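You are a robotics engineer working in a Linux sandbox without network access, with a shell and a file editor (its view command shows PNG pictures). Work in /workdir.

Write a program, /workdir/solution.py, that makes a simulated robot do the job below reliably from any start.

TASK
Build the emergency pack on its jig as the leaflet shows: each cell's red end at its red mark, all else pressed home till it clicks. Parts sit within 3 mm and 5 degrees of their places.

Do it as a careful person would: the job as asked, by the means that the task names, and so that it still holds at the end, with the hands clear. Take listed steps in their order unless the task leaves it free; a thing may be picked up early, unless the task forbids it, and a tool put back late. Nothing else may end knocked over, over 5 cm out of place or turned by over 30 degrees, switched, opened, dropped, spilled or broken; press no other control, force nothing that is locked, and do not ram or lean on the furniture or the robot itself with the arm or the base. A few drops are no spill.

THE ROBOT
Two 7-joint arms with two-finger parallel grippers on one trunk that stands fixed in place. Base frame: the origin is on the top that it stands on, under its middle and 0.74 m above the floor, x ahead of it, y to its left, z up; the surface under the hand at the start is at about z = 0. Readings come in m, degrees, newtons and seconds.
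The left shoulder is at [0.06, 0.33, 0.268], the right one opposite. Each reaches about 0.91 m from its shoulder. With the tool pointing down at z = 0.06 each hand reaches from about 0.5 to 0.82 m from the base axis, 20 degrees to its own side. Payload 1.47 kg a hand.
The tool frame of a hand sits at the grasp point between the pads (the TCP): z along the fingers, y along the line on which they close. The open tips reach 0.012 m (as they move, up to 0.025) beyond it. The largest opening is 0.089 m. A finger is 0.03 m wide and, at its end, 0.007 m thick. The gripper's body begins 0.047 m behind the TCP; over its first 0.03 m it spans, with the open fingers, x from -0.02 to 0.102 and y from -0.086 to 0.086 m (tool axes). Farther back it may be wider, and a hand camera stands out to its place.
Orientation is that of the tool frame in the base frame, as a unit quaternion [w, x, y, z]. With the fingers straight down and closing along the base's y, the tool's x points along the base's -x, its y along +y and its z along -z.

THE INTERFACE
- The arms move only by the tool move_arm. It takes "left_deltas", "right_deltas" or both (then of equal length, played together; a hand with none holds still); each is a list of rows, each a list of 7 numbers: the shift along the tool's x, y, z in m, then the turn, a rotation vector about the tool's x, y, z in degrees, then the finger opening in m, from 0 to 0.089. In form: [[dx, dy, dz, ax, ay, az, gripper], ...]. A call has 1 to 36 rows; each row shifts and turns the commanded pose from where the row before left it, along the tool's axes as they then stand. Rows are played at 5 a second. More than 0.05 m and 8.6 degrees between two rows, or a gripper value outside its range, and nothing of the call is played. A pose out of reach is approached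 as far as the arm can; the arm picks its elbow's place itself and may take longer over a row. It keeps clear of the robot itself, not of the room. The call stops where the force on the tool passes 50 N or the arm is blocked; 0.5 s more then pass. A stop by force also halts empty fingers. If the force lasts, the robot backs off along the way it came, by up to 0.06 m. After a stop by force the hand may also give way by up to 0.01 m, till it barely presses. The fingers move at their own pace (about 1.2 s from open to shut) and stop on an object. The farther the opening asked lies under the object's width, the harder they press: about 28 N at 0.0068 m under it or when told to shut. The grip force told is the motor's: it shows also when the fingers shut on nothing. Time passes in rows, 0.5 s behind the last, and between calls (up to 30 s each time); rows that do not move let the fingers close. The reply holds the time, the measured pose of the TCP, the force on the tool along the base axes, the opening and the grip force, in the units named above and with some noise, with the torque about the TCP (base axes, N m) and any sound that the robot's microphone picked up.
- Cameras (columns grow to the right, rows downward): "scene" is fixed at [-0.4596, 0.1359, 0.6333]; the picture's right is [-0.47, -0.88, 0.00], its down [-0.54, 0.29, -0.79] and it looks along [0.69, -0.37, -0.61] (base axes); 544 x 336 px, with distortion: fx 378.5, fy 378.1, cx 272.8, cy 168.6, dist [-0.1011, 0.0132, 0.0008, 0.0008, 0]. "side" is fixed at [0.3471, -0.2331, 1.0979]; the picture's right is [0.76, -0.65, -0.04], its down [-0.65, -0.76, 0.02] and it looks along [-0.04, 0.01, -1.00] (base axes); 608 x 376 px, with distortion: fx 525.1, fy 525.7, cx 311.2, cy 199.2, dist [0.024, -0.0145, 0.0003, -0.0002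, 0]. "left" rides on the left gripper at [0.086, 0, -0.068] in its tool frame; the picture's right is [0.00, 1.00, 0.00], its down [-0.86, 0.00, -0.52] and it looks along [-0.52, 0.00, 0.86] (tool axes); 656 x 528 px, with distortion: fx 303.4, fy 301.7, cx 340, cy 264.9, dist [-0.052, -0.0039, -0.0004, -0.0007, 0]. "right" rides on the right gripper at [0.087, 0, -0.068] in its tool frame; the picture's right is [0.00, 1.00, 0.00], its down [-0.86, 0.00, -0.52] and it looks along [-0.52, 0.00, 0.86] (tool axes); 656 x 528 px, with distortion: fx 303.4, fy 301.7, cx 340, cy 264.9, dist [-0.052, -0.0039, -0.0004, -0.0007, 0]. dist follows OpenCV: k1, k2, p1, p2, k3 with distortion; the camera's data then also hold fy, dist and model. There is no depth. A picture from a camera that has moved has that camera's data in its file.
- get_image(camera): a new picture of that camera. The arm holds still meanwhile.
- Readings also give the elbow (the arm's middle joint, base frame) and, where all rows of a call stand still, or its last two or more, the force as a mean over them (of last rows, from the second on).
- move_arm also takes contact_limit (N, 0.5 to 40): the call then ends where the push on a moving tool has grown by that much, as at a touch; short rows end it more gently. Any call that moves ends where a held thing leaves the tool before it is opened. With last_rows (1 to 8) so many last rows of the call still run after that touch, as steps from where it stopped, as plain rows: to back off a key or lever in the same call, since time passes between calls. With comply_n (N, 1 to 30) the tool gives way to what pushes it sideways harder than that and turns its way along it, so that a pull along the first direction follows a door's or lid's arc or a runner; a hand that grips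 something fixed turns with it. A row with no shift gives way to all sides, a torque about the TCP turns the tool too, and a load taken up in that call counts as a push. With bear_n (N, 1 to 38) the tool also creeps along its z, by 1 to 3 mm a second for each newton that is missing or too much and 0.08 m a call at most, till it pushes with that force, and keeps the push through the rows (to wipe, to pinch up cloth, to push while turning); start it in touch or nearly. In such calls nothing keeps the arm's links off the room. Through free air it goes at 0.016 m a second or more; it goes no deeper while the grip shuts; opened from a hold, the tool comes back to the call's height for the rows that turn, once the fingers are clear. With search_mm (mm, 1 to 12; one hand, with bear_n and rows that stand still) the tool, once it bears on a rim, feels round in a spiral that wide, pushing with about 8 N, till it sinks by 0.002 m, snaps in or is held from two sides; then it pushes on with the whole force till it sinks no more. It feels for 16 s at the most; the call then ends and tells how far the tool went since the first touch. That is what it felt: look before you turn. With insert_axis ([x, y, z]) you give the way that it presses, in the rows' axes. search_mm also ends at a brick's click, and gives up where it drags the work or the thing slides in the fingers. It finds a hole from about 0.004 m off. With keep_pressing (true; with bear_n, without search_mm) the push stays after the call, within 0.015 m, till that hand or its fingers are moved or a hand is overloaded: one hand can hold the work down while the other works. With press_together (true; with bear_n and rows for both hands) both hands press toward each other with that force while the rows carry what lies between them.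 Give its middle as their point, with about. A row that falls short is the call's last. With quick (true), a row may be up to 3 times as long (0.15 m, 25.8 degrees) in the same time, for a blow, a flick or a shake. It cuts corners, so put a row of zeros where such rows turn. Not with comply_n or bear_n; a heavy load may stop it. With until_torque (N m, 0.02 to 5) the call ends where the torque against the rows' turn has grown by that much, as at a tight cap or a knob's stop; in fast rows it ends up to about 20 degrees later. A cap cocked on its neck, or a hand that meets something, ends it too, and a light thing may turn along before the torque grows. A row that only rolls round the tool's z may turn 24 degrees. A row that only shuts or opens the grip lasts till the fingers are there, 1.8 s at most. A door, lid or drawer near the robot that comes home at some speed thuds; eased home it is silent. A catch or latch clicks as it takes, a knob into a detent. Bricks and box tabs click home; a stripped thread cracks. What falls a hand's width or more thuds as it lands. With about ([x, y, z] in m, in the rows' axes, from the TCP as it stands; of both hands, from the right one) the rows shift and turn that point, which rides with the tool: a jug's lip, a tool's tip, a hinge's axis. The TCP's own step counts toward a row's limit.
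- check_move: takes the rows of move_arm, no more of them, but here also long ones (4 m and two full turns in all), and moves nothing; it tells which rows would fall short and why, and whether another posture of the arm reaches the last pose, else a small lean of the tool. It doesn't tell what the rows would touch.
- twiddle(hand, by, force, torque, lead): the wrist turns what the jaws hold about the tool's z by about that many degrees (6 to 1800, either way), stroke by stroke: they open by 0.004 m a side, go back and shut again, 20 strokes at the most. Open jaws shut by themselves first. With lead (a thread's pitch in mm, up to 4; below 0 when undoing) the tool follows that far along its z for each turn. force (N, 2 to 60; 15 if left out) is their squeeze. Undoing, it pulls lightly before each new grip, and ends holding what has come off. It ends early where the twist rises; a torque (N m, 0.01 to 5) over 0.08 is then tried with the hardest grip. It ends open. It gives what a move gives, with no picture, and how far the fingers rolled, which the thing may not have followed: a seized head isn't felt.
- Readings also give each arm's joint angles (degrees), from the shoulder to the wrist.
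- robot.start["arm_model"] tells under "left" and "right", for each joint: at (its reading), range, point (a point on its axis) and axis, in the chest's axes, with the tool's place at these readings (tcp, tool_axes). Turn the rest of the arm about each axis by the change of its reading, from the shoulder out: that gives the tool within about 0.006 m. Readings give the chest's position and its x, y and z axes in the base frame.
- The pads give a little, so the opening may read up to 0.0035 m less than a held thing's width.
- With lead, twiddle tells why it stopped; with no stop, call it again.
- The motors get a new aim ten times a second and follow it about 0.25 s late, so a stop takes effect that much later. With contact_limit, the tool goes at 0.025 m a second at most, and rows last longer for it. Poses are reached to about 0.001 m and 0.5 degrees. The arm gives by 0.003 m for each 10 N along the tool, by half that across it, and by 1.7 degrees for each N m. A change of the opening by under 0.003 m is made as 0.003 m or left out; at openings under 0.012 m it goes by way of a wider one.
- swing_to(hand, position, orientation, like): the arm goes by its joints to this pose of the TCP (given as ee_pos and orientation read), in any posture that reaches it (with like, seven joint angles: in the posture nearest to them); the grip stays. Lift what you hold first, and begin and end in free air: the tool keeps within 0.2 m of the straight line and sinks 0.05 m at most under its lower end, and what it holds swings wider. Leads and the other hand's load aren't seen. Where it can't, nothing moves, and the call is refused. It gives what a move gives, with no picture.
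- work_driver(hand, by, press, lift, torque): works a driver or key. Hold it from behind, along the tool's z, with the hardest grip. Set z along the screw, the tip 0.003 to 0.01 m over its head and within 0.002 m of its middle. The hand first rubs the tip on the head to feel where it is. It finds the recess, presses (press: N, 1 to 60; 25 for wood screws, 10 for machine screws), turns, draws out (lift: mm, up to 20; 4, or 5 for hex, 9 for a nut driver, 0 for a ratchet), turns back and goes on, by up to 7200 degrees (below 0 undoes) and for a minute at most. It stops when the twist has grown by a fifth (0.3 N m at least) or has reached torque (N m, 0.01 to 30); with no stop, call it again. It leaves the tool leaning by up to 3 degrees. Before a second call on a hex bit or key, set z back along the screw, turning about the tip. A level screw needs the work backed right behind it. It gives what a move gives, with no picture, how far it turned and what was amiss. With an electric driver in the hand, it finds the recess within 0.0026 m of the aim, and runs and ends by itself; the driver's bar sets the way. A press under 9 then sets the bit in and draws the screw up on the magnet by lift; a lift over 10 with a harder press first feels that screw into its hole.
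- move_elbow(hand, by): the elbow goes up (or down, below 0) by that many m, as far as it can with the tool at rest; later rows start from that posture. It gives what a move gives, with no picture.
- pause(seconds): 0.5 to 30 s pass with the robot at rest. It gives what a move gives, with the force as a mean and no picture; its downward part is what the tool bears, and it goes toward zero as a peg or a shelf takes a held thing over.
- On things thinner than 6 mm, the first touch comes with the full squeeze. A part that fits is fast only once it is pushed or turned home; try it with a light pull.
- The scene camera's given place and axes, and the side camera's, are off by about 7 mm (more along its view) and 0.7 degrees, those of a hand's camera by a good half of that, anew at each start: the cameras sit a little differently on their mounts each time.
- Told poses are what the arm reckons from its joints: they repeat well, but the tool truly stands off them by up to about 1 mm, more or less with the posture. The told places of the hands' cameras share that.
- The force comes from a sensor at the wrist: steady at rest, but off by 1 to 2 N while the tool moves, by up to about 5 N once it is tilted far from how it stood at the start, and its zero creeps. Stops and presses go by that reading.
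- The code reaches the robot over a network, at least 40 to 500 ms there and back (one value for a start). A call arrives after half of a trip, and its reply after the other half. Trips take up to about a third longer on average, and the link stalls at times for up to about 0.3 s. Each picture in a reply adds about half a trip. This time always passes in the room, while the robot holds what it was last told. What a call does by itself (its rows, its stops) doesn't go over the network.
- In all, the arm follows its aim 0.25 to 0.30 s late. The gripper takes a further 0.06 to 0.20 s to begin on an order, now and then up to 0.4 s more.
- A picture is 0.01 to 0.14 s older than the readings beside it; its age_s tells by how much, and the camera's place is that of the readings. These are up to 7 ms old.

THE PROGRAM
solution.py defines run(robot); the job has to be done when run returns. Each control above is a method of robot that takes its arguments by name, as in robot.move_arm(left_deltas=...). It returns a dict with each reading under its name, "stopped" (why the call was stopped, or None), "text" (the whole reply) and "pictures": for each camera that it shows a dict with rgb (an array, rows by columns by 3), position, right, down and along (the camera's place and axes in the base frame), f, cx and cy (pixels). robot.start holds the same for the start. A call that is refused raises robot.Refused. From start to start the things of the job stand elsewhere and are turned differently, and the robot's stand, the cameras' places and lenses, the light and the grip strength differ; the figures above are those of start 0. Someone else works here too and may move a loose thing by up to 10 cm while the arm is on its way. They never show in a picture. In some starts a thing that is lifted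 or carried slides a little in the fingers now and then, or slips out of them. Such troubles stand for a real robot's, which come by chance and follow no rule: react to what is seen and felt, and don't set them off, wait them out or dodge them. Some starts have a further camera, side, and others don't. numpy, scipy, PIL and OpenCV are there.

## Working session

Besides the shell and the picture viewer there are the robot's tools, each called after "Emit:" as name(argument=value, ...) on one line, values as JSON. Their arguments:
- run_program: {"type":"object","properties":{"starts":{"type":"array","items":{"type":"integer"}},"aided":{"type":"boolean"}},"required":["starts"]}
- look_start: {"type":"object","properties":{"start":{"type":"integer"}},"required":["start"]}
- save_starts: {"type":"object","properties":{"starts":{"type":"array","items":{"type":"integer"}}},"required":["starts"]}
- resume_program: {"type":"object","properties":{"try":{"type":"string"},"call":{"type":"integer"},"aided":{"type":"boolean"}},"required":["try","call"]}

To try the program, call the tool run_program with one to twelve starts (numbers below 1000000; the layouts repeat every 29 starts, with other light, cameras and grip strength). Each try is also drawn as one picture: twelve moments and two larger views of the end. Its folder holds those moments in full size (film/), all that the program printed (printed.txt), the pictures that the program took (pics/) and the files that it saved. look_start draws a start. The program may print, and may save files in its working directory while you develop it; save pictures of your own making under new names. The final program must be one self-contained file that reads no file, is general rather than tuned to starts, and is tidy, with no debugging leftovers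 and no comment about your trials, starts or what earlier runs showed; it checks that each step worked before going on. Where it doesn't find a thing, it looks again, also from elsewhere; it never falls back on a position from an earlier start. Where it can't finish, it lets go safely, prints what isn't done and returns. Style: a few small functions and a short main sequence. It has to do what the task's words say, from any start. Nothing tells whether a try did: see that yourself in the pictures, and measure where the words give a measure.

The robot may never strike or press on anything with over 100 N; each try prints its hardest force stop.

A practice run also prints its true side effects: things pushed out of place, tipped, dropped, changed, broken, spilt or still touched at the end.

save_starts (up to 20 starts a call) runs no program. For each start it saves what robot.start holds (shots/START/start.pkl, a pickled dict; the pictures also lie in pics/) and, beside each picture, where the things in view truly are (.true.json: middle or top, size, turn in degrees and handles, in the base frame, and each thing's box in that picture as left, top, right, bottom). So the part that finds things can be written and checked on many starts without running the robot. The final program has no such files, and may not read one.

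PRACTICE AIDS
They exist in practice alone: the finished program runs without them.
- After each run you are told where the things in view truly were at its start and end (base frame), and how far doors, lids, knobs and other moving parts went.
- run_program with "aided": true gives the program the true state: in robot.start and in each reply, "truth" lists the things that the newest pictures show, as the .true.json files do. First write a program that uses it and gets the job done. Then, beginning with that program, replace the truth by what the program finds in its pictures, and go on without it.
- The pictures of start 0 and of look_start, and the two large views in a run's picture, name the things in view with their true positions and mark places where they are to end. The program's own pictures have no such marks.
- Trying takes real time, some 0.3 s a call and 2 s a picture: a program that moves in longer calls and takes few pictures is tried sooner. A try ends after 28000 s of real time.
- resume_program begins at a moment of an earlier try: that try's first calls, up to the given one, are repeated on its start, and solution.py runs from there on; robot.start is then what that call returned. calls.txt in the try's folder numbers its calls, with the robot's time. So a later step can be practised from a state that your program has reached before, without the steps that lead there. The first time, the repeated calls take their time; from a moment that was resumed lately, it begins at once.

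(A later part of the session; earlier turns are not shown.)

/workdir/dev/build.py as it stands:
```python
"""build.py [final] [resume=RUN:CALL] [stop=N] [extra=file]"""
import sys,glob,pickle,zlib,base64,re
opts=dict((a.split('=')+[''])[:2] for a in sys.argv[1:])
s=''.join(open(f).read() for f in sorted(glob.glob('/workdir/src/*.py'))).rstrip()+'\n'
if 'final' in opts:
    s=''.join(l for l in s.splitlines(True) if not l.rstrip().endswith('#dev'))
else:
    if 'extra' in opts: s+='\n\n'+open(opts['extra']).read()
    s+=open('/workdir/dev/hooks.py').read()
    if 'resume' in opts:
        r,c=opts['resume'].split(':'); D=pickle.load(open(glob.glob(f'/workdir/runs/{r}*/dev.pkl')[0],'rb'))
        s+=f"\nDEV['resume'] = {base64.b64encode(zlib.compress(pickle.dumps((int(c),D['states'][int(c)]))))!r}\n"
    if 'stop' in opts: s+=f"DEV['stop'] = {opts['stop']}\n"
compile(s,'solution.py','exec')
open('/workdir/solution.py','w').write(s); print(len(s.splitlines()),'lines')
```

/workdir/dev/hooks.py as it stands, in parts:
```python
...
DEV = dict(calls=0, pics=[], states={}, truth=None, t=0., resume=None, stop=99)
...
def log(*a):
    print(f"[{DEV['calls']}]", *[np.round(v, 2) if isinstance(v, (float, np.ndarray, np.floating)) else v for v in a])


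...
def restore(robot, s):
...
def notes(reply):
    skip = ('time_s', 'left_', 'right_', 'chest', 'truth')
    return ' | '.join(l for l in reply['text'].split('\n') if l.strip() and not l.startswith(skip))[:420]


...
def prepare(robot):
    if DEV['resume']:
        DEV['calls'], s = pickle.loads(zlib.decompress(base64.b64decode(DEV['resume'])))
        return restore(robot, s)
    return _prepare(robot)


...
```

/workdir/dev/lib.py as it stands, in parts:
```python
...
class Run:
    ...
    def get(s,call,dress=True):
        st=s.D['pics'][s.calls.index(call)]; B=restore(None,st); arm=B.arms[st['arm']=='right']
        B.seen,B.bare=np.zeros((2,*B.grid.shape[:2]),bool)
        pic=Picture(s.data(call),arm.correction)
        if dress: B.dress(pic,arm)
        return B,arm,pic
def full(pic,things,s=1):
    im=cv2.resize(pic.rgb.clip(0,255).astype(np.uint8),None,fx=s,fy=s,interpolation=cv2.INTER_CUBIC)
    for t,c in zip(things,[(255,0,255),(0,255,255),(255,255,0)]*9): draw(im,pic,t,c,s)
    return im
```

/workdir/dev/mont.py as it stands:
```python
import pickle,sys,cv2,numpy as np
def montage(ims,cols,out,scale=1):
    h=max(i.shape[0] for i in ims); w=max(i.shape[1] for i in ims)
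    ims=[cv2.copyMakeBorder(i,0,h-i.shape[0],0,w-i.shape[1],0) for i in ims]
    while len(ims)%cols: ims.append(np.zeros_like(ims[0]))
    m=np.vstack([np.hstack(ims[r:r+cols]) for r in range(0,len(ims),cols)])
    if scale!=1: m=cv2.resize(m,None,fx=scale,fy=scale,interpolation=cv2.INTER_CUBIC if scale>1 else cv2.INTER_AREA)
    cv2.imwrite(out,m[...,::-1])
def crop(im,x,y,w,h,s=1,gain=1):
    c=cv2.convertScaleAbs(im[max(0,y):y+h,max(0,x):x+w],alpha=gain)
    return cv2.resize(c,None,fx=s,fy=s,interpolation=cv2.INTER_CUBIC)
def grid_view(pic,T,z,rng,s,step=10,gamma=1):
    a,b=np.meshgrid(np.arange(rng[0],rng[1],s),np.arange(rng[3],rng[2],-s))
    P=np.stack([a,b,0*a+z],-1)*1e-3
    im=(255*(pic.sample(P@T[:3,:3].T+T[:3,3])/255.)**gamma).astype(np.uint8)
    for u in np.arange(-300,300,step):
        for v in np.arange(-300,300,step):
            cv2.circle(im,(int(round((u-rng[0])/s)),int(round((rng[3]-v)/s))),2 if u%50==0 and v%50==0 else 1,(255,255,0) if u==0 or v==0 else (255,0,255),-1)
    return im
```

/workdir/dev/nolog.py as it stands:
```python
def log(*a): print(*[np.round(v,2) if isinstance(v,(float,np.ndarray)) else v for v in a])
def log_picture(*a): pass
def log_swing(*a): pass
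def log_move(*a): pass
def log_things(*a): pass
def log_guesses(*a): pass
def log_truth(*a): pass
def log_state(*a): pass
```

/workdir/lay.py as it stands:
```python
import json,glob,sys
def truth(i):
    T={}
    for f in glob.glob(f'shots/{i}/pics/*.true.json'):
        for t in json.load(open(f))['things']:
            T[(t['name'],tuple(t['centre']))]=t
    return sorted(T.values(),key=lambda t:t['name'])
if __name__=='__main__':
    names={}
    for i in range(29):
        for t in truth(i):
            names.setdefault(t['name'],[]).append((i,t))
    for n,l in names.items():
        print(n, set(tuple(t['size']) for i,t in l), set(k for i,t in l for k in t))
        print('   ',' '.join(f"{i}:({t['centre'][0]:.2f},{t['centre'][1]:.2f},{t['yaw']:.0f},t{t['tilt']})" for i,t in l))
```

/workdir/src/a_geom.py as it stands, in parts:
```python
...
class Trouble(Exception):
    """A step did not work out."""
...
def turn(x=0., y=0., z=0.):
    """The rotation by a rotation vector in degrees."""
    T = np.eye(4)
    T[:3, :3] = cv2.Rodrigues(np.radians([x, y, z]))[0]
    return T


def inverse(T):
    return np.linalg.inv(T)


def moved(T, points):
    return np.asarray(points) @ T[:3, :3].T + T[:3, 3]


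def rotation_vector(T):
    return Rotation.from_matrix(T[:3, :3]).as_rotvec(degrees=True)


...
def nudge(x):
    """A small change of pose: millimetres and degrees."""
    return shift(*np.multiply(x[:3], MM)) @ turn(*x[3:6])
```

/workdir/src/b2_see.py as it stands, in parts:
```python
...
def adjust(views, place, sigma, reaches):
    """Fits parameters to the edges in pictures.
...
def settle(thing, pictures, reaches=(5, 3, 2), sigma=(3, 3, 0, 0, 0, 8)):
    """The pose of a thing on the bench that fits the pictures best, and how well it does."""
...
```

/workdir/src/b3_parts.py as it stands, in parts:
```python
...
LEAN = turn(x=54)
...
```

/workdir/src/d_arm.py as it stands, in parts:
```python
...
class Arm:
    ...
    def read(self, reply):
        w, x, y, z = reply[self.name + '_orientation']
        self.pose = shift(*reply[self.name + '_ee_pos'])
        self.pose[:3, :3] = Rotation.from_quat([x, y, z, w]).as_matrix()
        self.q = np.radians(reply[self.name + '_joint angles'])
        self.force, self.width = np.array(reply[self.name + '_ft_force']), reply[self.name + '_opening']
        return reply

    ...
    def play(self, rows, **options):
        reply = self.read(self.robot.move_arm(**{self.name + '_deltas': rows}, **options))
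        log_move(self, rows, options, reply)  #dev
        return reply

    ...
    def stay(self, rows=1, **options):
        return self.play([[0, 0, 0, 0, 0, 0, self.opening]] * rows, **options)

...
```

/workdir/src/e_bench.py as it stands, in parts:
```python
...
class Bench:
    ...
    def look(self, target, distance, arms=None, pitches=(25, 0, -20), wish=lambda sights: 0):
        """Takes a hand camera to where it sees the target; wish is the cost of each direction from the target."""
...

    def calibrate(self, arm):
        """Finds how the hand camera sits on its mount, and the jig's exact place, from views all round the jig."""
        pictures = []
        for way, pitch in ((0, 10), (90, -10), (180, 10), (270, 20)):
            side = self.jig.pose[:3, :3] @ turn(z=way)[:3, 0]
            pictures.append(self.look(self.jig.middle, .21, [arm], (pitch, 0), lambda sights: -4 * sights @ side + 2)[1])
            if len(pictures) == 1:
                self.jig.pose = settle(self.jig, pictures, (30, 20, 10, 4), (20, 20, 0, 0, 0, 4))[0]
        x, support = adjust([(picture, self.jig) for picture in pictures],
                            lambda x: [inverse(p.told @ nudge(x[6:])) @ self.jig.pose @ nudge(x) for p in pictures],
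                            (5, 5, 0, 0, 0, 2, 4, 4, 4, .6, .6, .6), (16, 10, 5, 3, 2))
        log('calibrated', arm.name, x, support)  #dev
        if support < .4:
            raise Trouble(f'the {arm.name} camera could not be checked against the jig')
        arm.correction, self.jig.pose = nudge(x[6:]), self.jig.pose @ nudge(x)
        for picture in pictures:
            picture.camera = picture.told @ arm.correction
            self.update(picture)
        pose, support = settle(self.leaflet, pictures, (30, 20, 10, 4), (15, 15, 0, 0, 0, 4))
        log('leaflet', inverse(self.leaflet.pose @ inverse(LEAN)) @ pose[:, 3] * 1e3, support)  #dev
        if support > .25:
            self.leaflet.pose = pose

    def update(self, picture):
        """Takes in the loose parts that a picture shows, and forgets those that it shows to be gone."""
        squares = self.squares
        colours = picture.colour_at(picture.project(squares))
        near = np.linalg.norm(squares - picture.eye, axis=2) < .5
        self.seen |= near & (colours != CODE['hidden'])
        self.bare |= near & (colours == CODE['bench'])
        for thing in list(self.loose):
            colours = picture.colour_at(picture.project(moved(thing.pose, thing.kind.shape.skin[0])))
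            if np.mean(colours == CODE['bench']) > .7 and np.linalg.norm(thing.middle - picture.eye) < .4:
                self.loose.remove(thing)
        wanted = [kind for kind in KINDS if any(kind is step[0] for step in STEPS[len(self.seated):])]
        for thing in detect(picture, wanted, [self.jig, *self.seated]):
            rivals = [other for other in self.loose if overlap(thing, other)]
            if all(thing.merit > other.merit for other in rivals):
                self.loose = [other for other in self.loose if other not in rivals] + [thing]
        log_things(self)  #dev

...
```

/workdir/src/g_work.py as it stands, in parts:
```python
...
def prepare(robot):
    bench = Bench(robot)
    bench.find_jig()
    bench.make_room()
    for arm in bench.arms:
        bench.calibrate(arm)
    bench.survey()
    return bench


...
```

View /workdir/view/a.png

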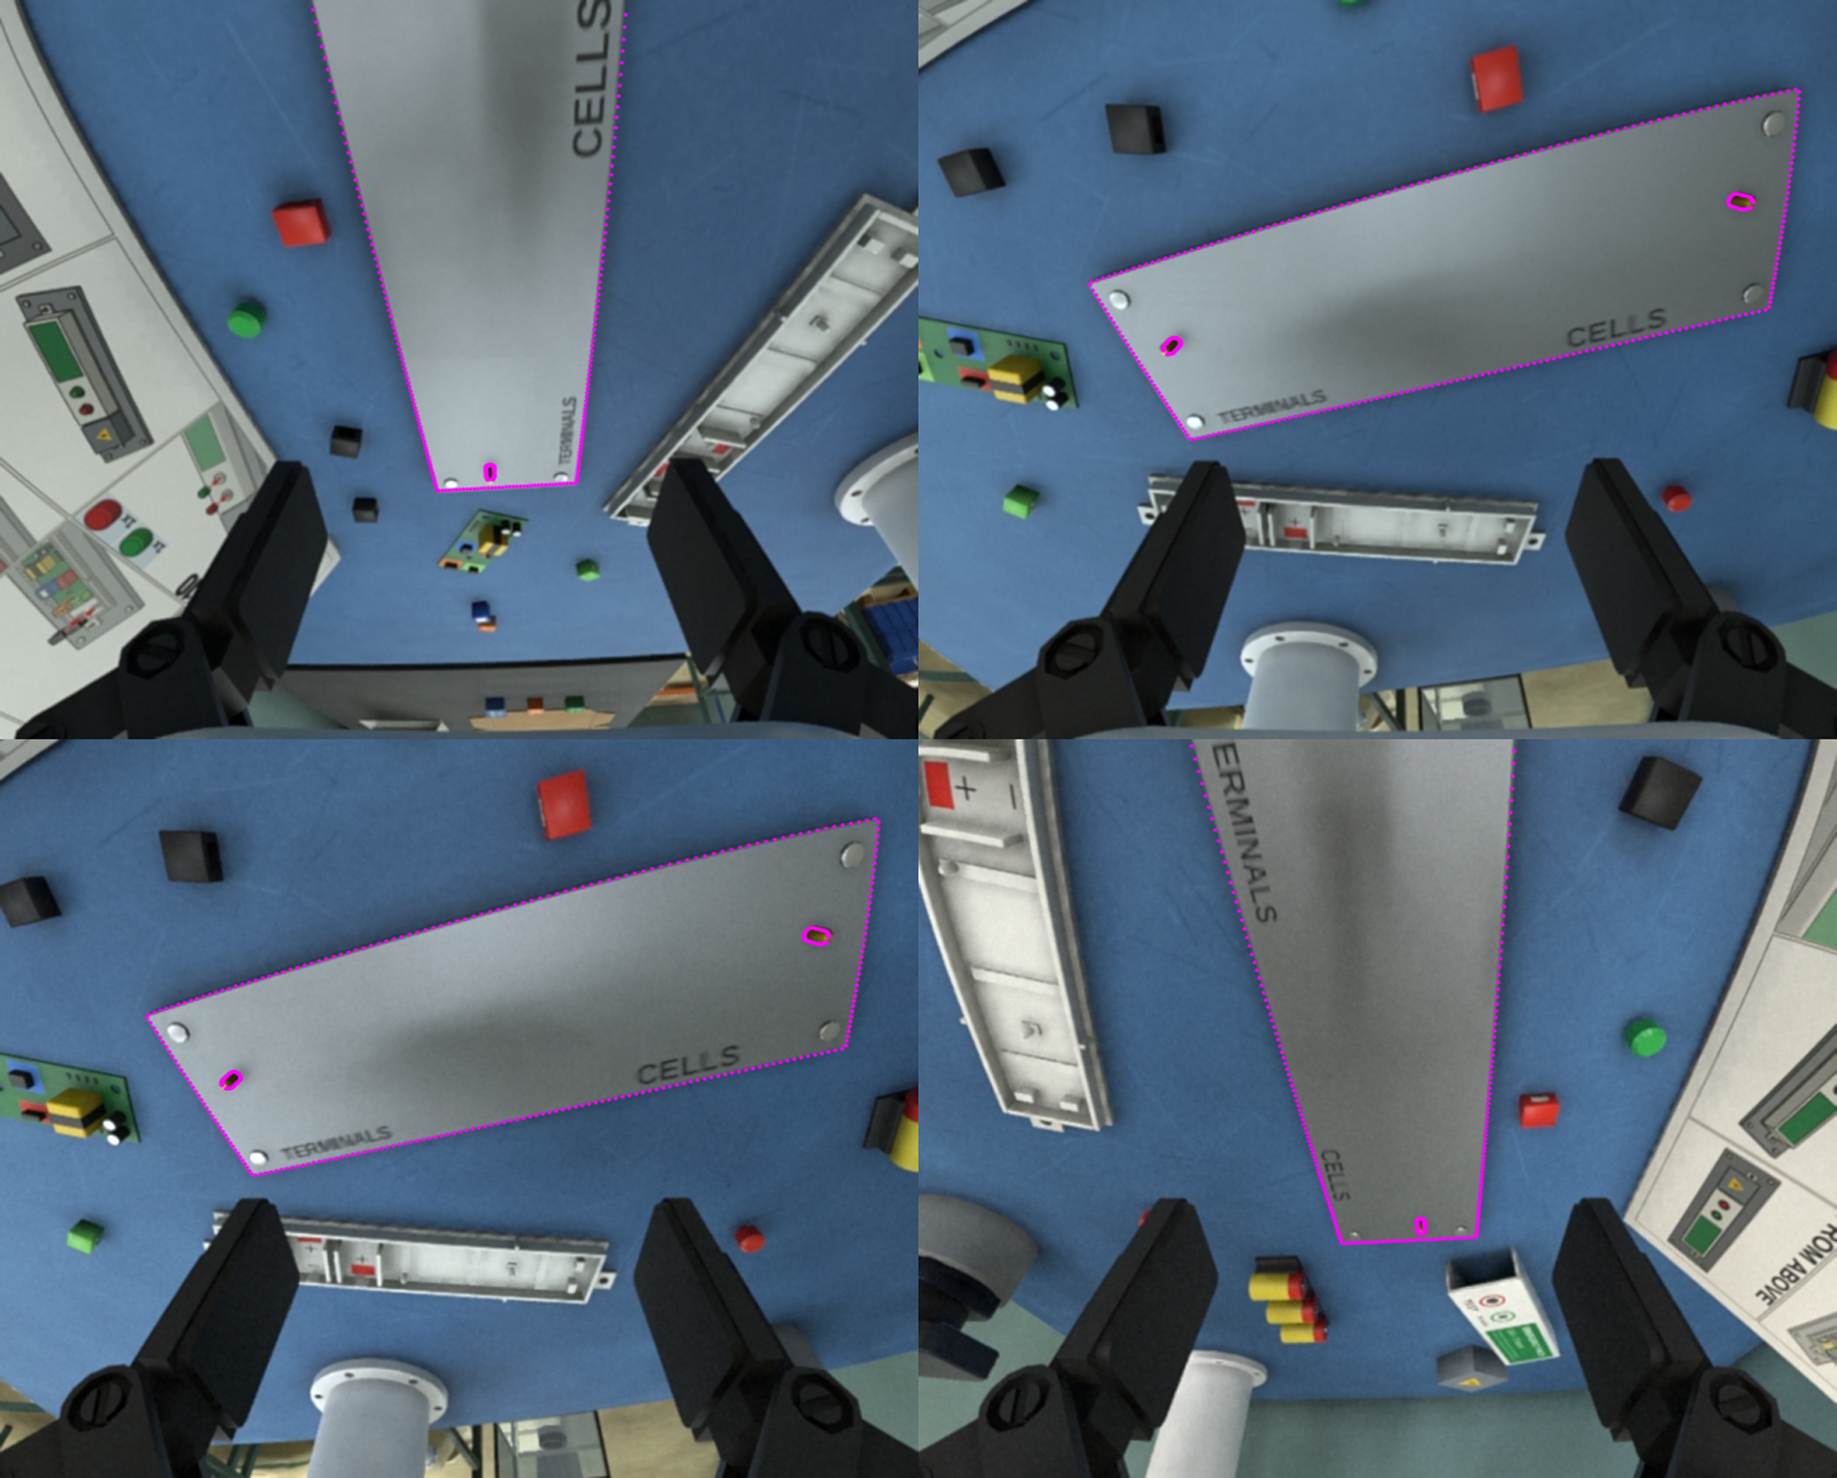

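```bash
cd /workdir; python3 - <<'E'
p='src/e_bench.py'; s=open(p).read()
a=s.index("    def calibrate(self, arm):"); b=s.index("    def update(self, picture):")
s=s[:a]+'''    def calibrate(self):
        """Finds how the hand cameras sit on their mounts, and the jig's exact place, from views all round the jig."""
        views = []
        for index, arm in enumerate(self.arms):
            for along, way, pitch in ((-.09, 90, -10), (.09, 90, 20), (.03, 180, 0), (0, 270, 20), (-.03, 0, 10)):
                side = self.jig.pose[:3, :3] @ turn(z=way)[:3, 0]
                with contextlib.suppress(Trouble):
                    views.append((index, self.look(moved(self.jig.pose, (along, 0, 0)), .23, [arm], (pitch, 0, 35),
                                                   lambda sights: 2 - 4 * sights @ side)[1]))
        pictures = [picture for _, picture in views]
        self.jig.pose = settle(self.jig, pictures, (40, 30, 20), (20, 20, 0, 0, 0, 4))[0]

        def sights(x):
            return [inverse(picture.told @ nudge(x[6 + 6 * index:])) @ self.jig.pose @ nudge(x) for index, picture in views]

        x, support = adjust([(picture, self.jig) for picture in pictures], sights,
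                            (5, 5, 0, 0, 0, 2, *2 * (4, 4, 4, .5, .5, .5)), (16, 10, 5, 3, 2))
        log('calibrated', x, support)  #dev
        if support < .4:
            raise Trouble('the cameras could not be checked against the jig')
        self.jig.pose = self.jig.pose @ nudge(x)
        for index, picture in views:
            self.arms[index].correction = nudge(x[6 + 6 * index:])
            picture.camera = picture.told @ self.arms[index].correction
        pose, support = settle(self.leaflet, pictures, (30, 20, 10, 4), (15, 15, 0, 0, 0, 4))
        log('leaflet', inverse(self.leaflet.pose @ inverse(LEAN)) @ pose[:, 3] * 1e3, support)  #dev
        if support > .25:
            self.leaflet.pose = pose
        for picture in pictures:
            self.update(picture)

'''+s[b:]
open(p,'w').write(s)
p='src/g_work.py'; s=open(p).read()
s=s.replace("""    for arm in bench.arms:
        bench.calibrate(arm)
""","    bench.calibrate()\n")
open(p,'w').write(s)
E
python3 dev/build.py stop=2
```

```text
1613 lines
```

Emit:
run_program(starts=[15], aided=true)

```text
start 15: the program ran to its end; ended at 209 s after 109 calls; force stops 0; side effects: none; picture: runs/010_start15/film.png
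truly, at the start (base frame, m): white pack case middle [0.228, 0.219, 0.008], turned 64.0 degrees; charger board middle [0.416, 0.363, 0.01], turned -123.0 degrees; yellow cell middle [0.237, -0.09, 0.015], turned -95.0 degrees; yellow cell middle [0.232, -0.138, 0.015], turned -95.0 degrees; yellow cell middle [0.228, -0.186, 0.015], turned -95.0 degrees; blue relay middle [0.439, 0.502, 0.009], turned 10.0 degrees; red fuse middle [0.439, 0.063, 0.006], turned 175.0 degrees; orange mains terminal middle [0.439, 0.545, 0.007], turned -109.0 degrees; green lamp terminal middle [0.322, 0.422, 0.007], turned -143.0 degrees; cord grip middle [0.475, 0.203, 0.006], turned 65.0 degrees; cord grip middle [0.491, 0.284, 0.006], turned -13.0 degrees; long pack lid middle [0.425, -0.186, 0.015], turned -76.0 degrees; grey terminal cover middle [0.383, -0.341, 0.015], turned -139.0 degrees; red test button middle [0.174, 0.003, 0.007], turned -29.0 degrees; green charge lens middle [0.488, 0.103, 0.007], turned -65.0 degrees; emergency pack leaflet middle [0.622, 0.142, 0.133], turned -95.0 degrees
truly, at the end (base frame, m): white pack case middle [0.366, 0.109, 0.018], turned -95.0 degrees; charger board middle [0.37, 0.15, 0.026], turned -95.0 degrees; yellow cell middle [0.237, -0.09, 0.015], turned -95.0 degrees; yellow cell middle [0.232, -0.138, 0.015], turned -95.0 degrees; yellow cell middle [0.228, -0.186, 0.015], turned -95.0 degrees; blue relay middle [0.439, 0.502, 0.009], turned 10.0 degrees; red fuse middle [0.439, 0.063, 0.006], turned 175.0 degrees; orange mains terminal middle [0.439, 0.545, 0.007], turned -109.0 degrees; green lamp terminal middle [0.322, 0.422, 0.007], turned -143.0 degrees; cord grip middle [0.475, 0.203, 0.006], turned 65.0 degrees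; cord grip middle [0.491, 0.284, 0.006], turned -13.0 degrees; long pack lid middle [0.425, -0.186, 0.015], turned -76.0 degrees; grey terminal cover middle [0.383, -0.341, 0.015], turned -139.0 degrees; red test button middle [0.174, 0.003, 0.007], turned -29.0 degrees; green charge lens middle [0.488, 0.103, 0.007], turned -65.0 degrees; emergency pack leaflet middle [0.622, 0.142, 0.133], turned -95.0 degrees
 joints allow a turn about the tool's z of: [230.0, -120.0]
[91]     l 1 [0. 0. 0.]  z 33.0 F [-0.1  0.2  0.1] w 20.0 27.8 left joints allow a turn about the tool's z of: [230.0, -120.0]
[92]     l 3 [  0.32   0.17 -36.  ]  z 68.9 F [ 0.2  0.4 -0.7] w 20.0 28.0 left joints allow a turn about the tool's z of: [230.0, -120.0]
[95] hold [ 0.01 -0.28 -0.63 -0.09  0.01  0.11] 0.77
[95] work [-0.29 -0.39  0.15  0.02 -0.1   0.03] 0.85
[96]     l 1 [ 0.65 -0.1   0.01]  z 68.5 F [ 0.3  0.1 -0.4] w 20.0 27.7 left joints allow a turn about the tool's z of: [290.0, -50.0]
[97]     l 4 [ 0.5  -0.15 12.52] {'contact_limit': 5} z 56.5 F [ 0.  -0.1 -0.4] w 20.0 28.2 left joints allow a turn about the tool's z of: [290.0, -50.0]
[97] aim [  0.7    0.23 -11.01] [-0.03 -0.3  -0.36]
[98] hold [ 0.05 -0.01 -0.23  0.    0.34  0.03] 0.76
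[98] work [-0.05 -0.28  0.15  0.01 -0.1   0.09] 0.75
[99]     l 1 [-0.64 -0.3  -0.  ]  z 56.6 F [ 0.1  0.1 -0.5] w 20.0 27.6 left joints allow a turn about the tool's z of: [290.0, -50.0]
[100]     l 1 [-0.51  0.88  3.34] {'contact_limit': 5} z 53.3 F [-0.2  0.7 -0.2] w 20.0 27.6 left joints allow a turn about the tool's z of: [290.0, -50.0]
[100] aim [-0.54  0.74 -8.04] [-0.03  0.03  0.13]
[101]     l 11 [ 0.54 -0.75 10.04] {'contact_limit': 3} z 49.5 F [0.  0.  0.7] w 20.0 28.1 left joints allow a turn about the tool's z of: [290.0, -50.0] | stopped in row 8 (left hand): the force on the tool changed by as much as was asked; the commanded pose now lies on the row's line, as far along as the tool got
[101] touch [-0.61  0.03 -4.24]
[103]     l 6 [0. 0. 0.] {'bear_n': 12} z 48.8 F [-2.5  3.2 11.1] w 20.0 27.3 left joints allow a turn about the tool's z of: [290.0, -50.0]
[103] press 12 [-0.64  0.83 -3.54]
[104]     l 6 [0. 0. 0.] {'bear_n': 24} z 48.6 F [-6.1  5.7 21.8] w 20.0 27.7 left joints allow a turn about the tool's z of: [290.0, -50.0]
[104] press 24 [-0.63  0.93 -3.34]
[105]     l 6 [0. 0. 0.] {'bear_n': 37} z 48.3 F [-11.5   9.8  35.7] w 20.0 27.7 left joints allow a turn about the tool's z of: [300.0, -50.0]
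[105] press 37 [-0.63  0.93 -3.04]
[106]     l 1 [0. 0. 0.]  z 48.3 F [ 0.  -0.4  0.1] w 28.0 0.1 left joints allow a turn about the tool's z of: [290.0, -50.0]
[107]     l 3 [ -0.05   0.05 -36.  ]  z 70.5 F [ 0.2 -0.1  0.2] w 28.0 0.0 left joints allow a turn about the tool's z of: [290.0, -50.0]
[108] truth charger board [ 1.14 -1.62  3.6 ] yaw -95.0 -95.36 tilt 0
[108] STATE 2 fuse t 208.7 cpu 21.42
[108] END t 208.7 cpu 21.42
```

```bash
cd /workdir; cut -c1-330 runs/010*/printed.txt
```

```text
[0] leaflet 1.14 [1.14, 0.16]
[29] calibrated [ 0.5  -0.89  0.    0.    0.   -0.18 -2.49  0.41  0.75  0.55 -0.13  0.59  3.02 -1.24  5.49 -0.18  0.16  0.12] 0.87
[29] leaflet [   1.82   -1.89    0.   1000.  ] 0.46
[29] things boar(417,363,0.63) lens(489,105,1.02) cord(476,203,1.00) butt(443,68,0.92) lens(330,419,0.88) butt(173,4,0.82) cord(493,284,0.77) fuse(225,-215,0.62) cord(242,-73,0.61)
[29] things cord(131,596,0.68) rela(440,491,0.63) cord(252,-119,0.59)
[29] things lid(425,-182,0.55) butt(439,71,0.96) butt(179,12,0.90) cord(601,-385,0.76)
[29] things case(228,222,0.73) rela(442,511,0.81) cord(680,574,0.60)
[29] things butt(435,59,0.95) cord(130,623,0.63)
[29] things cord(493,282,0.94) rela(441,493,0.70)
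[29] things 
[29] things cell(234,-94,0.55) butt(176,12,1.01) cord(127,-392,0.70) cord(736,-414,0.50)
[29] things 
[29] things butt(435,59,0.96)
[31] things cove(384,-343,0.93) cell(225,-183,0.78) cell(230,-134,0.73) cell(234,-86,0.72) lid(426,-187,0.69)
[34] things 
[38] things oran(437,546,0.87) rela(440,502,0.83) cord(562,676,0.56)
[41] things 
[45] things oran(439,545,0.95) gree(321,423,0.94) rela(438,502,0.92) cord(288,383,0.62)
[50] things cell(228,-186,0.85) cell(233,-138,0.82) cell(239,-92,0.62) butt(174,4,1.03)
[50] STATE 0 case t 111.8 cpu 18.58
[52] things case(228,219,0.82)
[52] plan case right 0.82 seat
[55]     r 1 [0. 0. 0.]  z 413.1 F [ 0.3  0.  -0.3] w 64.0 0.1 right joints allow a turn about the tool's z of: [250.0, -250.0]
[58] over case [0.66 0.1 ] 0.83
[59]     r 2 [-0.55 -0.03 15.88]  z 47.1 F [ 0.3 -0.2 -0.3] w 64.0 0.2 right joints allow a turn about the tool's z of: [190.0, -220.0]
[59] truth white pack case [-0.83 -0.64  0.  ] yaw 64.0 64.06 tilt 0
[60]     r 6 [ 0.92  0.75 20.7 ] {'contact_limit': 6} z 25.9 F [ 0.5 -0.2 -0.1] w 64.0 0.1 right joints allow a turn about the tool's z of: [190.0, -220.0]
[61]     r 1 [0. 0. 0.]  z 26.6 F [ 0.3 -0.9  4.9] w 52.4 27.1 right joints allow a turn about the tool's z of: [190.0, -220.0]
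[62]     r 3 [ -0.12  -0.08 -36.  ]  z 61.7 F [ 0.4  0.1 -0.8] w 52.4 27.0 right joints allow a turn about the tool's z of: [190.0, -220.0]
[65] hold [-0.14  0.41 -0.61  0.14  0.72 -0.01] 0.87
[65] work [-0.   -0.04  0.57  0.   -0.09 -0.1 ] 0.94
[66]     r 1 [ 0.31 -0.12 -0.  ]  z 57.4 F [ 0.1 -0.1 -0.4] w 52.4 27.2 right joints allow a turn about the tool's z of: [60.0, -360.0]
[67]     r 3 [ 0.25 -0.05  8.23] {'contact_limit': 5} z 49.3 F [ 0.1  0.2 -0.9] w 52.4 27.3 right joints allow a turn about the tool's z of: [60.0, -360.0]
[67] aim [ -0.15   0.15 -14.73] [-0.35  0.04  0.18]
[68] hold [ 0.04  0.06 -0.28  0.   -0.21 -0.05] 0.89
[68] work [-0.   -0.17  0.6   0.   -0.08 -0.13] 0.86
[69]     r 1 [-0.1  -0.69 -0.  ]  z 48.8 F [ 0.5  0.1 -0.9] w 52.4 26.7 right joints allow a turn about the tool's z of: [60.0, -360.0]
[70]     r 1 [-0.16  0.62  2.39] {'contact_limit': 5} z 46.6 F [ 0.8  0.1 -1. ] w 52.4 26.9 right joints allow a turn about the tool's z of: [60.0, -360.0]
[70] aim [  0.14   0.28 -12.29] [0.09 0.38 0.02]
[71]     r 15 [-0.17 -0.27 14.29] {'contact_limit': 3} z 38.8 F [ 2.  0. -1.] w 52.4 27.4 right joints allow a turn about the tool's z of: [60.0, -360.0] | stopped in row 10 (right hand): the force on the tool changed by as much as was asked; the commanded pose now lies on the row's line, as far along as the tool got
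[71] touch [ 0.25 -0.53 -4.49]
[73]     r 6 [0. 0. 0.] {'bear_n': 12} z 36.5 F [-2.2 -5.7 10.9] w 52.4 27.4 right joints allow a turn about the tool's z of: [60.0, -360.0]
[73] press 12 [ 0.18 -0.52 -2.19]
[74]     r 6 [0. 0. 0.] {'bear_n': 24} z 36.2 F [ -7.2 -12.   23.9] w 52.4 27.7 right joints allow a turn about the tool's z of: [60.0, -360.0]
[74] press 24 [ 0.07 -0.61 -1.89]
[75]     r 6 [0. 0. 0.] {'bear_n': 37} z 36.0 F [ -9.8 -17.   36.9] w 52.4 28.1 right joints allow a turn about the tool's z of: [60.0, -360.0]
[75] press 37 [ 0.06 -0.71 -1.69]
[76]     r 1 [0. 0. 0.]  z 36.0 F [ 0.4 -0.1 -0.2] w 60.8 0.1 right joints allow a turn about the tool's z of: [60.0, -360.0]
[77]     r 3 [ -0.15   0.06 -36.  ]  z 53.8 F [ 0.6 -0.1 -0.6] w 60.8 0.0 right joints allow a turn about the tool's z of: [60.0, -360.0]
[78] truth white pack case [0.06 0.2  2.  ] yaw -95.0 -95.36 tilt 0
[78] STATE 1 board t 160.4 cpu 19.96
[79]     r 1 [0. 0. 0.]  z 53.7 F [ 0.5 -0.1 -0.6] w 88.8 0.1 right joints allow a turn about the tool's z of: [60.0, -360.0]
[83] things boar(417,364,0.75) cord(494,283,1.01) rela(439,503,0.83)
[83] plan board left 0.61 seat
[86]     l 1 [0. 0. 0.]  z 413.5 F [ 0.6  0.2 -0.3] w 31.6 0.1 left joints allow a turn about the tool's z of: [250.0, -230.0]
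[88] over board [1.18 0.13] 0.81
[89]     l 2 [-0.15 -1.01 16.2 ]  z 52.4 F [ 0.3  0.1 -0.2] w 31.6 0.1 left joints allow a turn about the tool's z of: [230.0, -120.0]
[89] truth charger board [ 0.03 -0.99  0.6 ] yaw -123.0 -122.69 tilt 0
[90]     l 5 [-0.6   0.74 19.71] {'contact_limit': 6} z 33.2 F [ 0.3  0.  -0.2] w 31.6 0.0 left joints allow a turn about the tool's z of: [230.0, -120.0]
[91]     l 1 [0. 0. 0.]  z 33.0 F [-0.1  0.2  0.1] w 20.0 27.8 left joints allow a turn about the tool's z of: [230.0, -120.0]
[92]     l 3 [  0.32   0.17 -36.  ]  z 68.9 F [ 0.2  0.4 -0.7] w 20.0 28.0 left joints allow a turn about the tool's z of: [230.0, -120.0]
[95] hold [ 0.01 -0.28 -0.63 -0.09  0.01  0.11] 0.77
[95] work [-0.29 -0.39  0.15  0.02 -0.1   0.03] 0.85
[96]     l 1 [ 0.65 -0.1   0.01]  z 68.5 F [ 0.3  0.1 -0.4] w 20.0 27.7 left joints allow a turn about the tool's z of: [290.0, -50.0]
[97]     l 4 [ 0.5  -0.15 12.52] {'contact_limit': 5} z 56.5 F [ 0.  -0.1 -0.4] w 20.0 28.2 left joints allow a turn about the tool's z of: [290.0, -50.0]
[97] aim [  0.7    0.23 -11.01] [-0.03 -0.3  -0.36]
[98] hold [ 0.05 -0.01 -0.23  0.    0.34  0.03] 0.76
[98] work [-0.05 -0.28  0.15  0.01 -0.1   0.09] 0.75
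[99]     l 1 [-0.64 -0.3  -0.  ]  z 56.6 F [ 0.1  0.1 -0.5] w 20.0 27.6 left joints allow a turn about the tool's z of: [290.0, -50.0]
[100]     l 1 [-0.51  0.88  3.34] {'contact_limit': 5} z 53.3 F [-0.2  0.7 -0.2] w 20.0 27.6 left joints allow a turn about the tool's z of: [290.0, -50.0]
[100] aim [-0.54  0.74 -8.04] [-0.03  0.03  0.13]
[101]     l 11 [ 0.54 -0.75 10.04] {'contact_limit': 3} z 49.5 F [0.  0.  0.7] w 20.0 28.1 left joints allow a turn about the tool's z of: [290.0, -50.0] | stopped in row 8 (left hand): the force on the tool changed by as much as was asked; the commanded pose now lies on the row's line, as far along as the tool got
[101] touch [-0.61  0.03 -4.24]
[103]     l 6 [0. 0. 0.] {'bear_n': 12} z 48.8 F [-2.5  3.2 11.1] w 20.0 27.3 left joints allow a turn about the tool's z of: [290.0, -50.0]
[103] press 12 [-0.64  0.83 -3.54]
[104]     l 6 [0. 0. 0.] {'bear_n': 24} z 48.6 F [-6.1  5.7 21.8] w 20.0 27.7 left joints allow a turn about the tool's z of: [290.0, -50.0]
[104] press 24 [-0.63  0.93 -3.34]
[105]     l 6 [0. 0. 0.] {'bear_n': 37} z 48.3 F [-11.5   9.8  35.7] w 20.0 27.7 left joints allow a turn about the tool's z of: [300.0, -50.0]
[105] press 37 [-0.63  0.93 -3.04]
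[106]     l 1 [0. 0. 0.]  z 48.3 F [ 0.  -0.4  0.1] w 28.0 0.1 left joints allow a turn about the tool's z of: [290.0, -50.0]
[107]     l 3 [ -0.05   0.05 -36.  ]  z 70.5 F [ 0.2 -0.1  0.2] w 28.0 0.0 left joints allow a turn about the tool's z of: [290.0, -50.0]
[108] truth charger board [ 1.14 -1.62  3.6 ] yaw -95.0 -95.36 tilt 0
[108] STATE 2 fuse t 208.7 cpu 21.42
[108] END t 208.7 cpu 21.42
```

```bash
cd /workdir; ./r <<'E'
from lib import *
R=Run(10); print(R.calls)
ims=[]
for c in (68,78,98,108):
    B,arm,pic=R.get(c); ims.append(full(pic,[],1))
montage(ims,2,'view/a.png',1.4)
E
sed -n 68,80p runs/010*/calls.txt
```

```text
[7, 11, 13, 15, 17, 21, 23, 25, 27, 29, 31, 34, 38, 41, 45, 50, 52, 58, 65, 68, 72, 78, 83, 88, 95, 98, 102, 108]
68 144.4 s get_image
69 145.8 s move_arm
70 146.9 s move_arm
71 149.8 s move_arm
72 150.1 s get_image
73 152.5 s move_arm
74 154.6 s move_arm
75 156.7 s move_arm
76 158.9 s move_arm
77 160.4 s move_arm
78 160.8 s get_image
79 162.9 s move_arm
80 164.9 s swing_to
```

View /workdir/view/a.png

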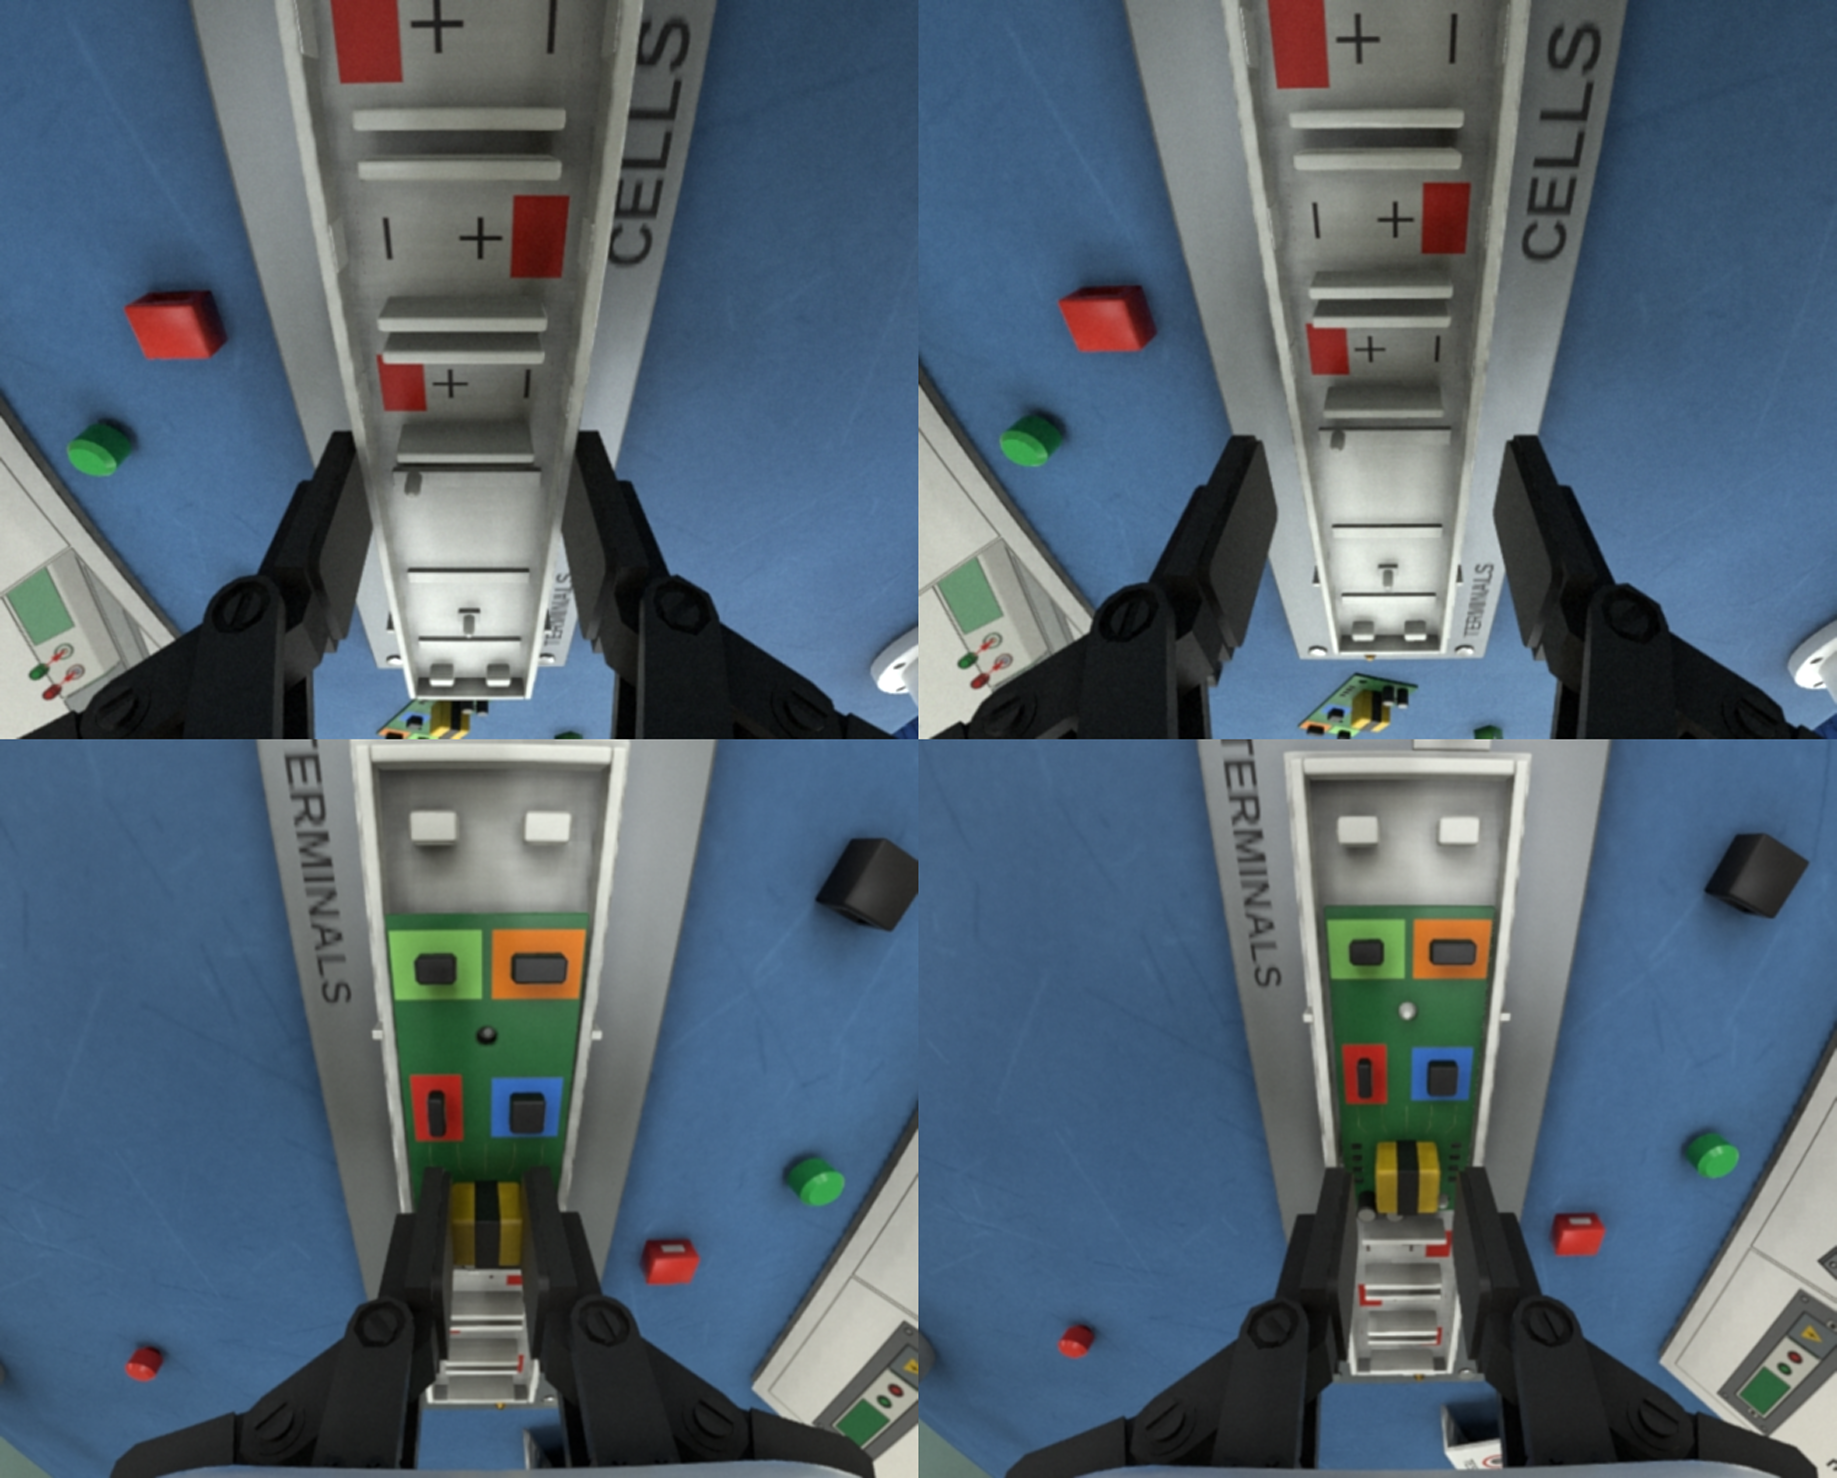

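```bash
cd /workdir; python3 - <<'E'
p='dev/build.py'; s=open(p).read()
s=s.replace("""        s+=f"\\nDEV['resume']""","""        c=int(c)
        if c not in D['states']:
            g=D['states'][max(k for k in D['states'] if k<=c)] if any(k<=c for k in D['states']) else D['start']
            D['states'][c]=dict([p for p in D['pics'] if p['call']==c][0],seen=g['seen'],bare=g['bare'])
        s+=f"\\nDEV['resume']""")
open(p,'w').write(s)
p='dev/hooks.py'; s=open(p).read()
s=s.replace("""skip = ('time_s', 'left_', 'right_', 'chest', 'truth')""","""skip = ('time_s', 'left_', 'right_', 'chest', 'truth', 'left joints', 'right joints')""")
s=s.replace("""        return restore(robot, s)""","""        DEV['start'] = s
        return restore(robot, s)""")
open(p,'w').write(s)
E
cat > /tmp/x.py <<'E'
def run(robot):
    bench = prepare(robot); arm = bench.arms[1]
    def show(r): log('      pos', arm.pose[:3,3]*1e3, 'rot', rotation_vector(arm.pose@inverse(P0)), 'M', r['right_moment'])
    P0=arm.pose
    r=arm.stay(2); print(r['text']); print(list(r)); show(r)
    for k in (dict(bear_n=10,comply_n=1),dict(bear_n=20,comply_n=1),dict(bear_n=38,comply_n=1)):
        try: r=arm.stay(12,**k); show(r)
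        except Exception as e: print(e)
    print(r['text'])
    show(arm.stay(3))
    show(arm.stay(3))
    for i in range(8):
        r=arm.play([[0,0,.002,0,0,0,0]]*1+[[0,0,0,0,0,0,0]]*2); show(r)
        if r['stopped']: break
    arm.picture()
    for i in range(10):
        r=arm.play([[0,0,-.003,0,0,0,0]]*1+[[0,0,0,0,0,0,0]]*2); show(r)
        if arm.force[2]<-6: break
    arm.picture()
E
python3 dev/build.py resume=010:72 extra=/tmp/x.py
```

```text
1636 lines
```

Emit:
resume_program(try="010_start15", call=72, aided=true)

```text
start 15: the program ran to its end; ended at 184 s after 21 calls; force stops 1, the hardest at 52 N; side effects: ep case is still touched; picture: runs/011_start15/film.png
truly, at the start (base frame, m): white pack case middle [0.228, 0.219, 0.008], turned 64.0 degrees; charger board middle [0.416, 0.363, 0.01], turned -123.0 degrees; yellow cell middle [0.237, -0.09, 0.015], turned -95.0 degrees; yellow cell middle [0.232, -0.138, 0.015], turned -95.0 degrees; yellow cell middle [0.228, -0.186, 0.015], turned -95.0 degrees; blue relay middle [0.439, 0.502, 0.009], turned 10.0 degrees; red fuse middle [0.439, 0.063, 0.006], turned 175.0 degrees; orange mains terminal middle [0.439, 0.545, 0.007], turned -109.0 degrees; green lamp terminal middle [0.322, 0.422, 0.007], turned -143.0 degrees; cord grip middle [0.475, 0.203, 0.006], turned 65.0 degrees; cord grip middle [0.491, 0.284, 0.006], turned -13.0 degrees; long pack lid middle [0.425, -0.186, 0.015], turned -76.0 degrees; grey terminal cover middle [0.383, -0.341, 0.015], turned -139.0 degrees; red test button middle [0.174, 0.003, 0.007], turned -29.0 degrees; green charge lens middle [0.488, 0.103, 0.007], turned -65.0 degrees; emergency pack leaflet middle [0.622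, 0.142, 0.133], turned -95.0 degrees
truly, at the end (base frame, m): white pack case middle [0.365, 0.11, 0.047], turned -95.0 degrees; charger board middle [0.416, 0.363, 0.01], turned -123.0 degrees; yellow cell middle [0.237, -0.09, 0.015], turned -95.0 degrees; yellow cell middle [0.232, -0.138, 0.015], turned -95.0 degrees; yellow cell middle [0.228, -0.186, 0.015], turned -95.0 degrees; blue relay middle [0.439, 0.502, 0.009], turned 10.0 degrees; red fuse middle [0.439, 0.063, 0.006], turned 175.0 degrees; orange mains terminal middle [0.439, 0.545, 0.007], turned -109.0 degrees; green lamp terminal middle [0.322, 0.422, 0.007], turned -143.0 degrees; cord grip middle [0.475, 0.203, 0.006], turned 65.0 degrees; cord grip middle [0.491, 0.284, 0.006], turned -13.0 degrees; long pack lid middle [0.425, -0.186, 0.015], turned -76.0 degrees; grey terminal cover middle [0.383, -0.341, 0.015], turned -139.0 degrees; red test button middle [0.174, 0.003, 0.007], turned -29.0 degrees; green charge lens middle [0.488, 0.103, 0.007], turned -65.0 degrees; emergency pack leaflet middle [0.622, 0.142, 0.133], turned -95.0 degrees
79]     r 3 [0. 0. 2.]  z 36.0 F [-2.1 -1.7 42.7] w 52.4 28.0 
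[79]       pos [364.6 103.9  36. ] rot [-0.57 -0.6   0.1 ] M [-0.44, 1.3, 0.42]
[80]     r 3 [0. 0. 2.]  z 35.8 F [-3.3 -3.1 43.4] w 52.4 27.7 
[80]       pos [364.7 103.7  35.8] rot [-0.48 -0.52  0.11] M [0.24, 0.76, 0.28]
[81]     r 3 [0. 0. 2.]  z 36.1 F [ 0.1 -0.5  1.3] w 52.4 27.3 stops so far: 1, the hardest at 52 N | stopped in row 3 (right hand): the force on the tool passed its limit at 52 N (the readings are from after the stop); the commanded pose is now the measured one
[81]       pos [364.3 103.4  36.1] rot [-0.64 -0.35  0.27] M [-0.06, 0.14, 0.02]
[83]     r 3 [ 0.  0. -3.]  z 38.4 F [ 0.4 -0.1 -1.5] w 52.4 27.6 stops so far: 1, the hardest at 52 N
[83]       pos [364.4 103.4  38.4] rot [-0.48 -0.52  0.11] M [0.01, 0.05, -0.01]
[84]     r 3 [ 0.  0. -3.]  z 41.2 F [ 0.4 -0.4 -1. ] w 52.4 27.6 stops so far: 1, the hardest at 52 N
[84]       pos [364.2 103.4  41.2] rot [-0.48 -0.52  0.11] M [0.05, 0.06, -0.01]
[85]     r 3 [ 0.  0. -3.]  z 44.7 F [ 0.5 -0.5 -1.1] w 52.4 27.1 stops so far: 1, the hardest at 52 N
[85]       pos [364.2 103.2  44.7] rot [-0.48 -0.52  0.11] M [0.07, 0.07, -0.01]
[86]     r 3 [ 0.  0. -3.]  z 47.7 F [ 0.2  0.1 -1. ] w 52.4 26.7 stops so far: 1, the hardest at 52 N
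[86]       pos [364.2 103.5  47.7] rot [-0.48 -0.52  0.11] M [-0.02, 0.03, -0.01]
[87]     r 3 [ 0.  0. -3.]  z 50.6 F [ 0.4  0.3 -1.2] w 52.4 27.6 stops so far: 1, the hardest at 52 N
[87]       pos [364.2 103.4  50.6] rot [-0.48 -0.52  0.11] M [-0.04, 0.06, -0.01]
[88]     r 3 [ 0.  0. -3.]  z 53.3 F [ 0.3 -0.1 -1. ] w 52.4 27.6 stops so far: 1, the hardest at 52 N
[88]       pos [364.2 103.3  53.3] rot [-0.48 -0.52  0.11] M [0.02, 0.03, -0.01]
[89]     r 3 [ 0.  0. -3.]  z 57.1 F [ 0.6 -0.1 -1.3] w 52.4 27.6 stops so far: 1, the hardest at 52 N
[89]       pos [364.3 103.3  57.1] rot [-0.48 -0.52  0.11] M [0.01, 0.08, -0.01]
[90]     r 3 [ 0.  0. -3.]  z 59.5 F [ 0.4 -0.2 -1. ] w 52.4 27.4 stops so far: 1, the hardest at 52 N
[90]       pos [363.7 103.4  59.5] rot [-0.48 -0.52  0.11] M [0.02, 0.06, -0.01]
[91]     r 3 [ 0.  0. -3.]  z 62.4 F [ 0.5 -0.3 -0.9] w 52.4 27.3 stops so far: 1, the hardest at 52 N
[91]       pos [364.  103.5  62.4] rot [-0.48 -0.52  0.11] M [0.05, 0.07, -0.01]
[92]     r 3 [ 0.  0. -3.]  z 65.2 F [ 0.5  0.1 -1. ] w 52.4 27.2 stops so far: 1, the hardest at 52 N
[92]       pos [364.  103.6  65.2] rot [-0.48 -0.52  0.11] M [-0.02, 0.06, -0.01]
[93] END t 183.4 cpu 0.68
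```

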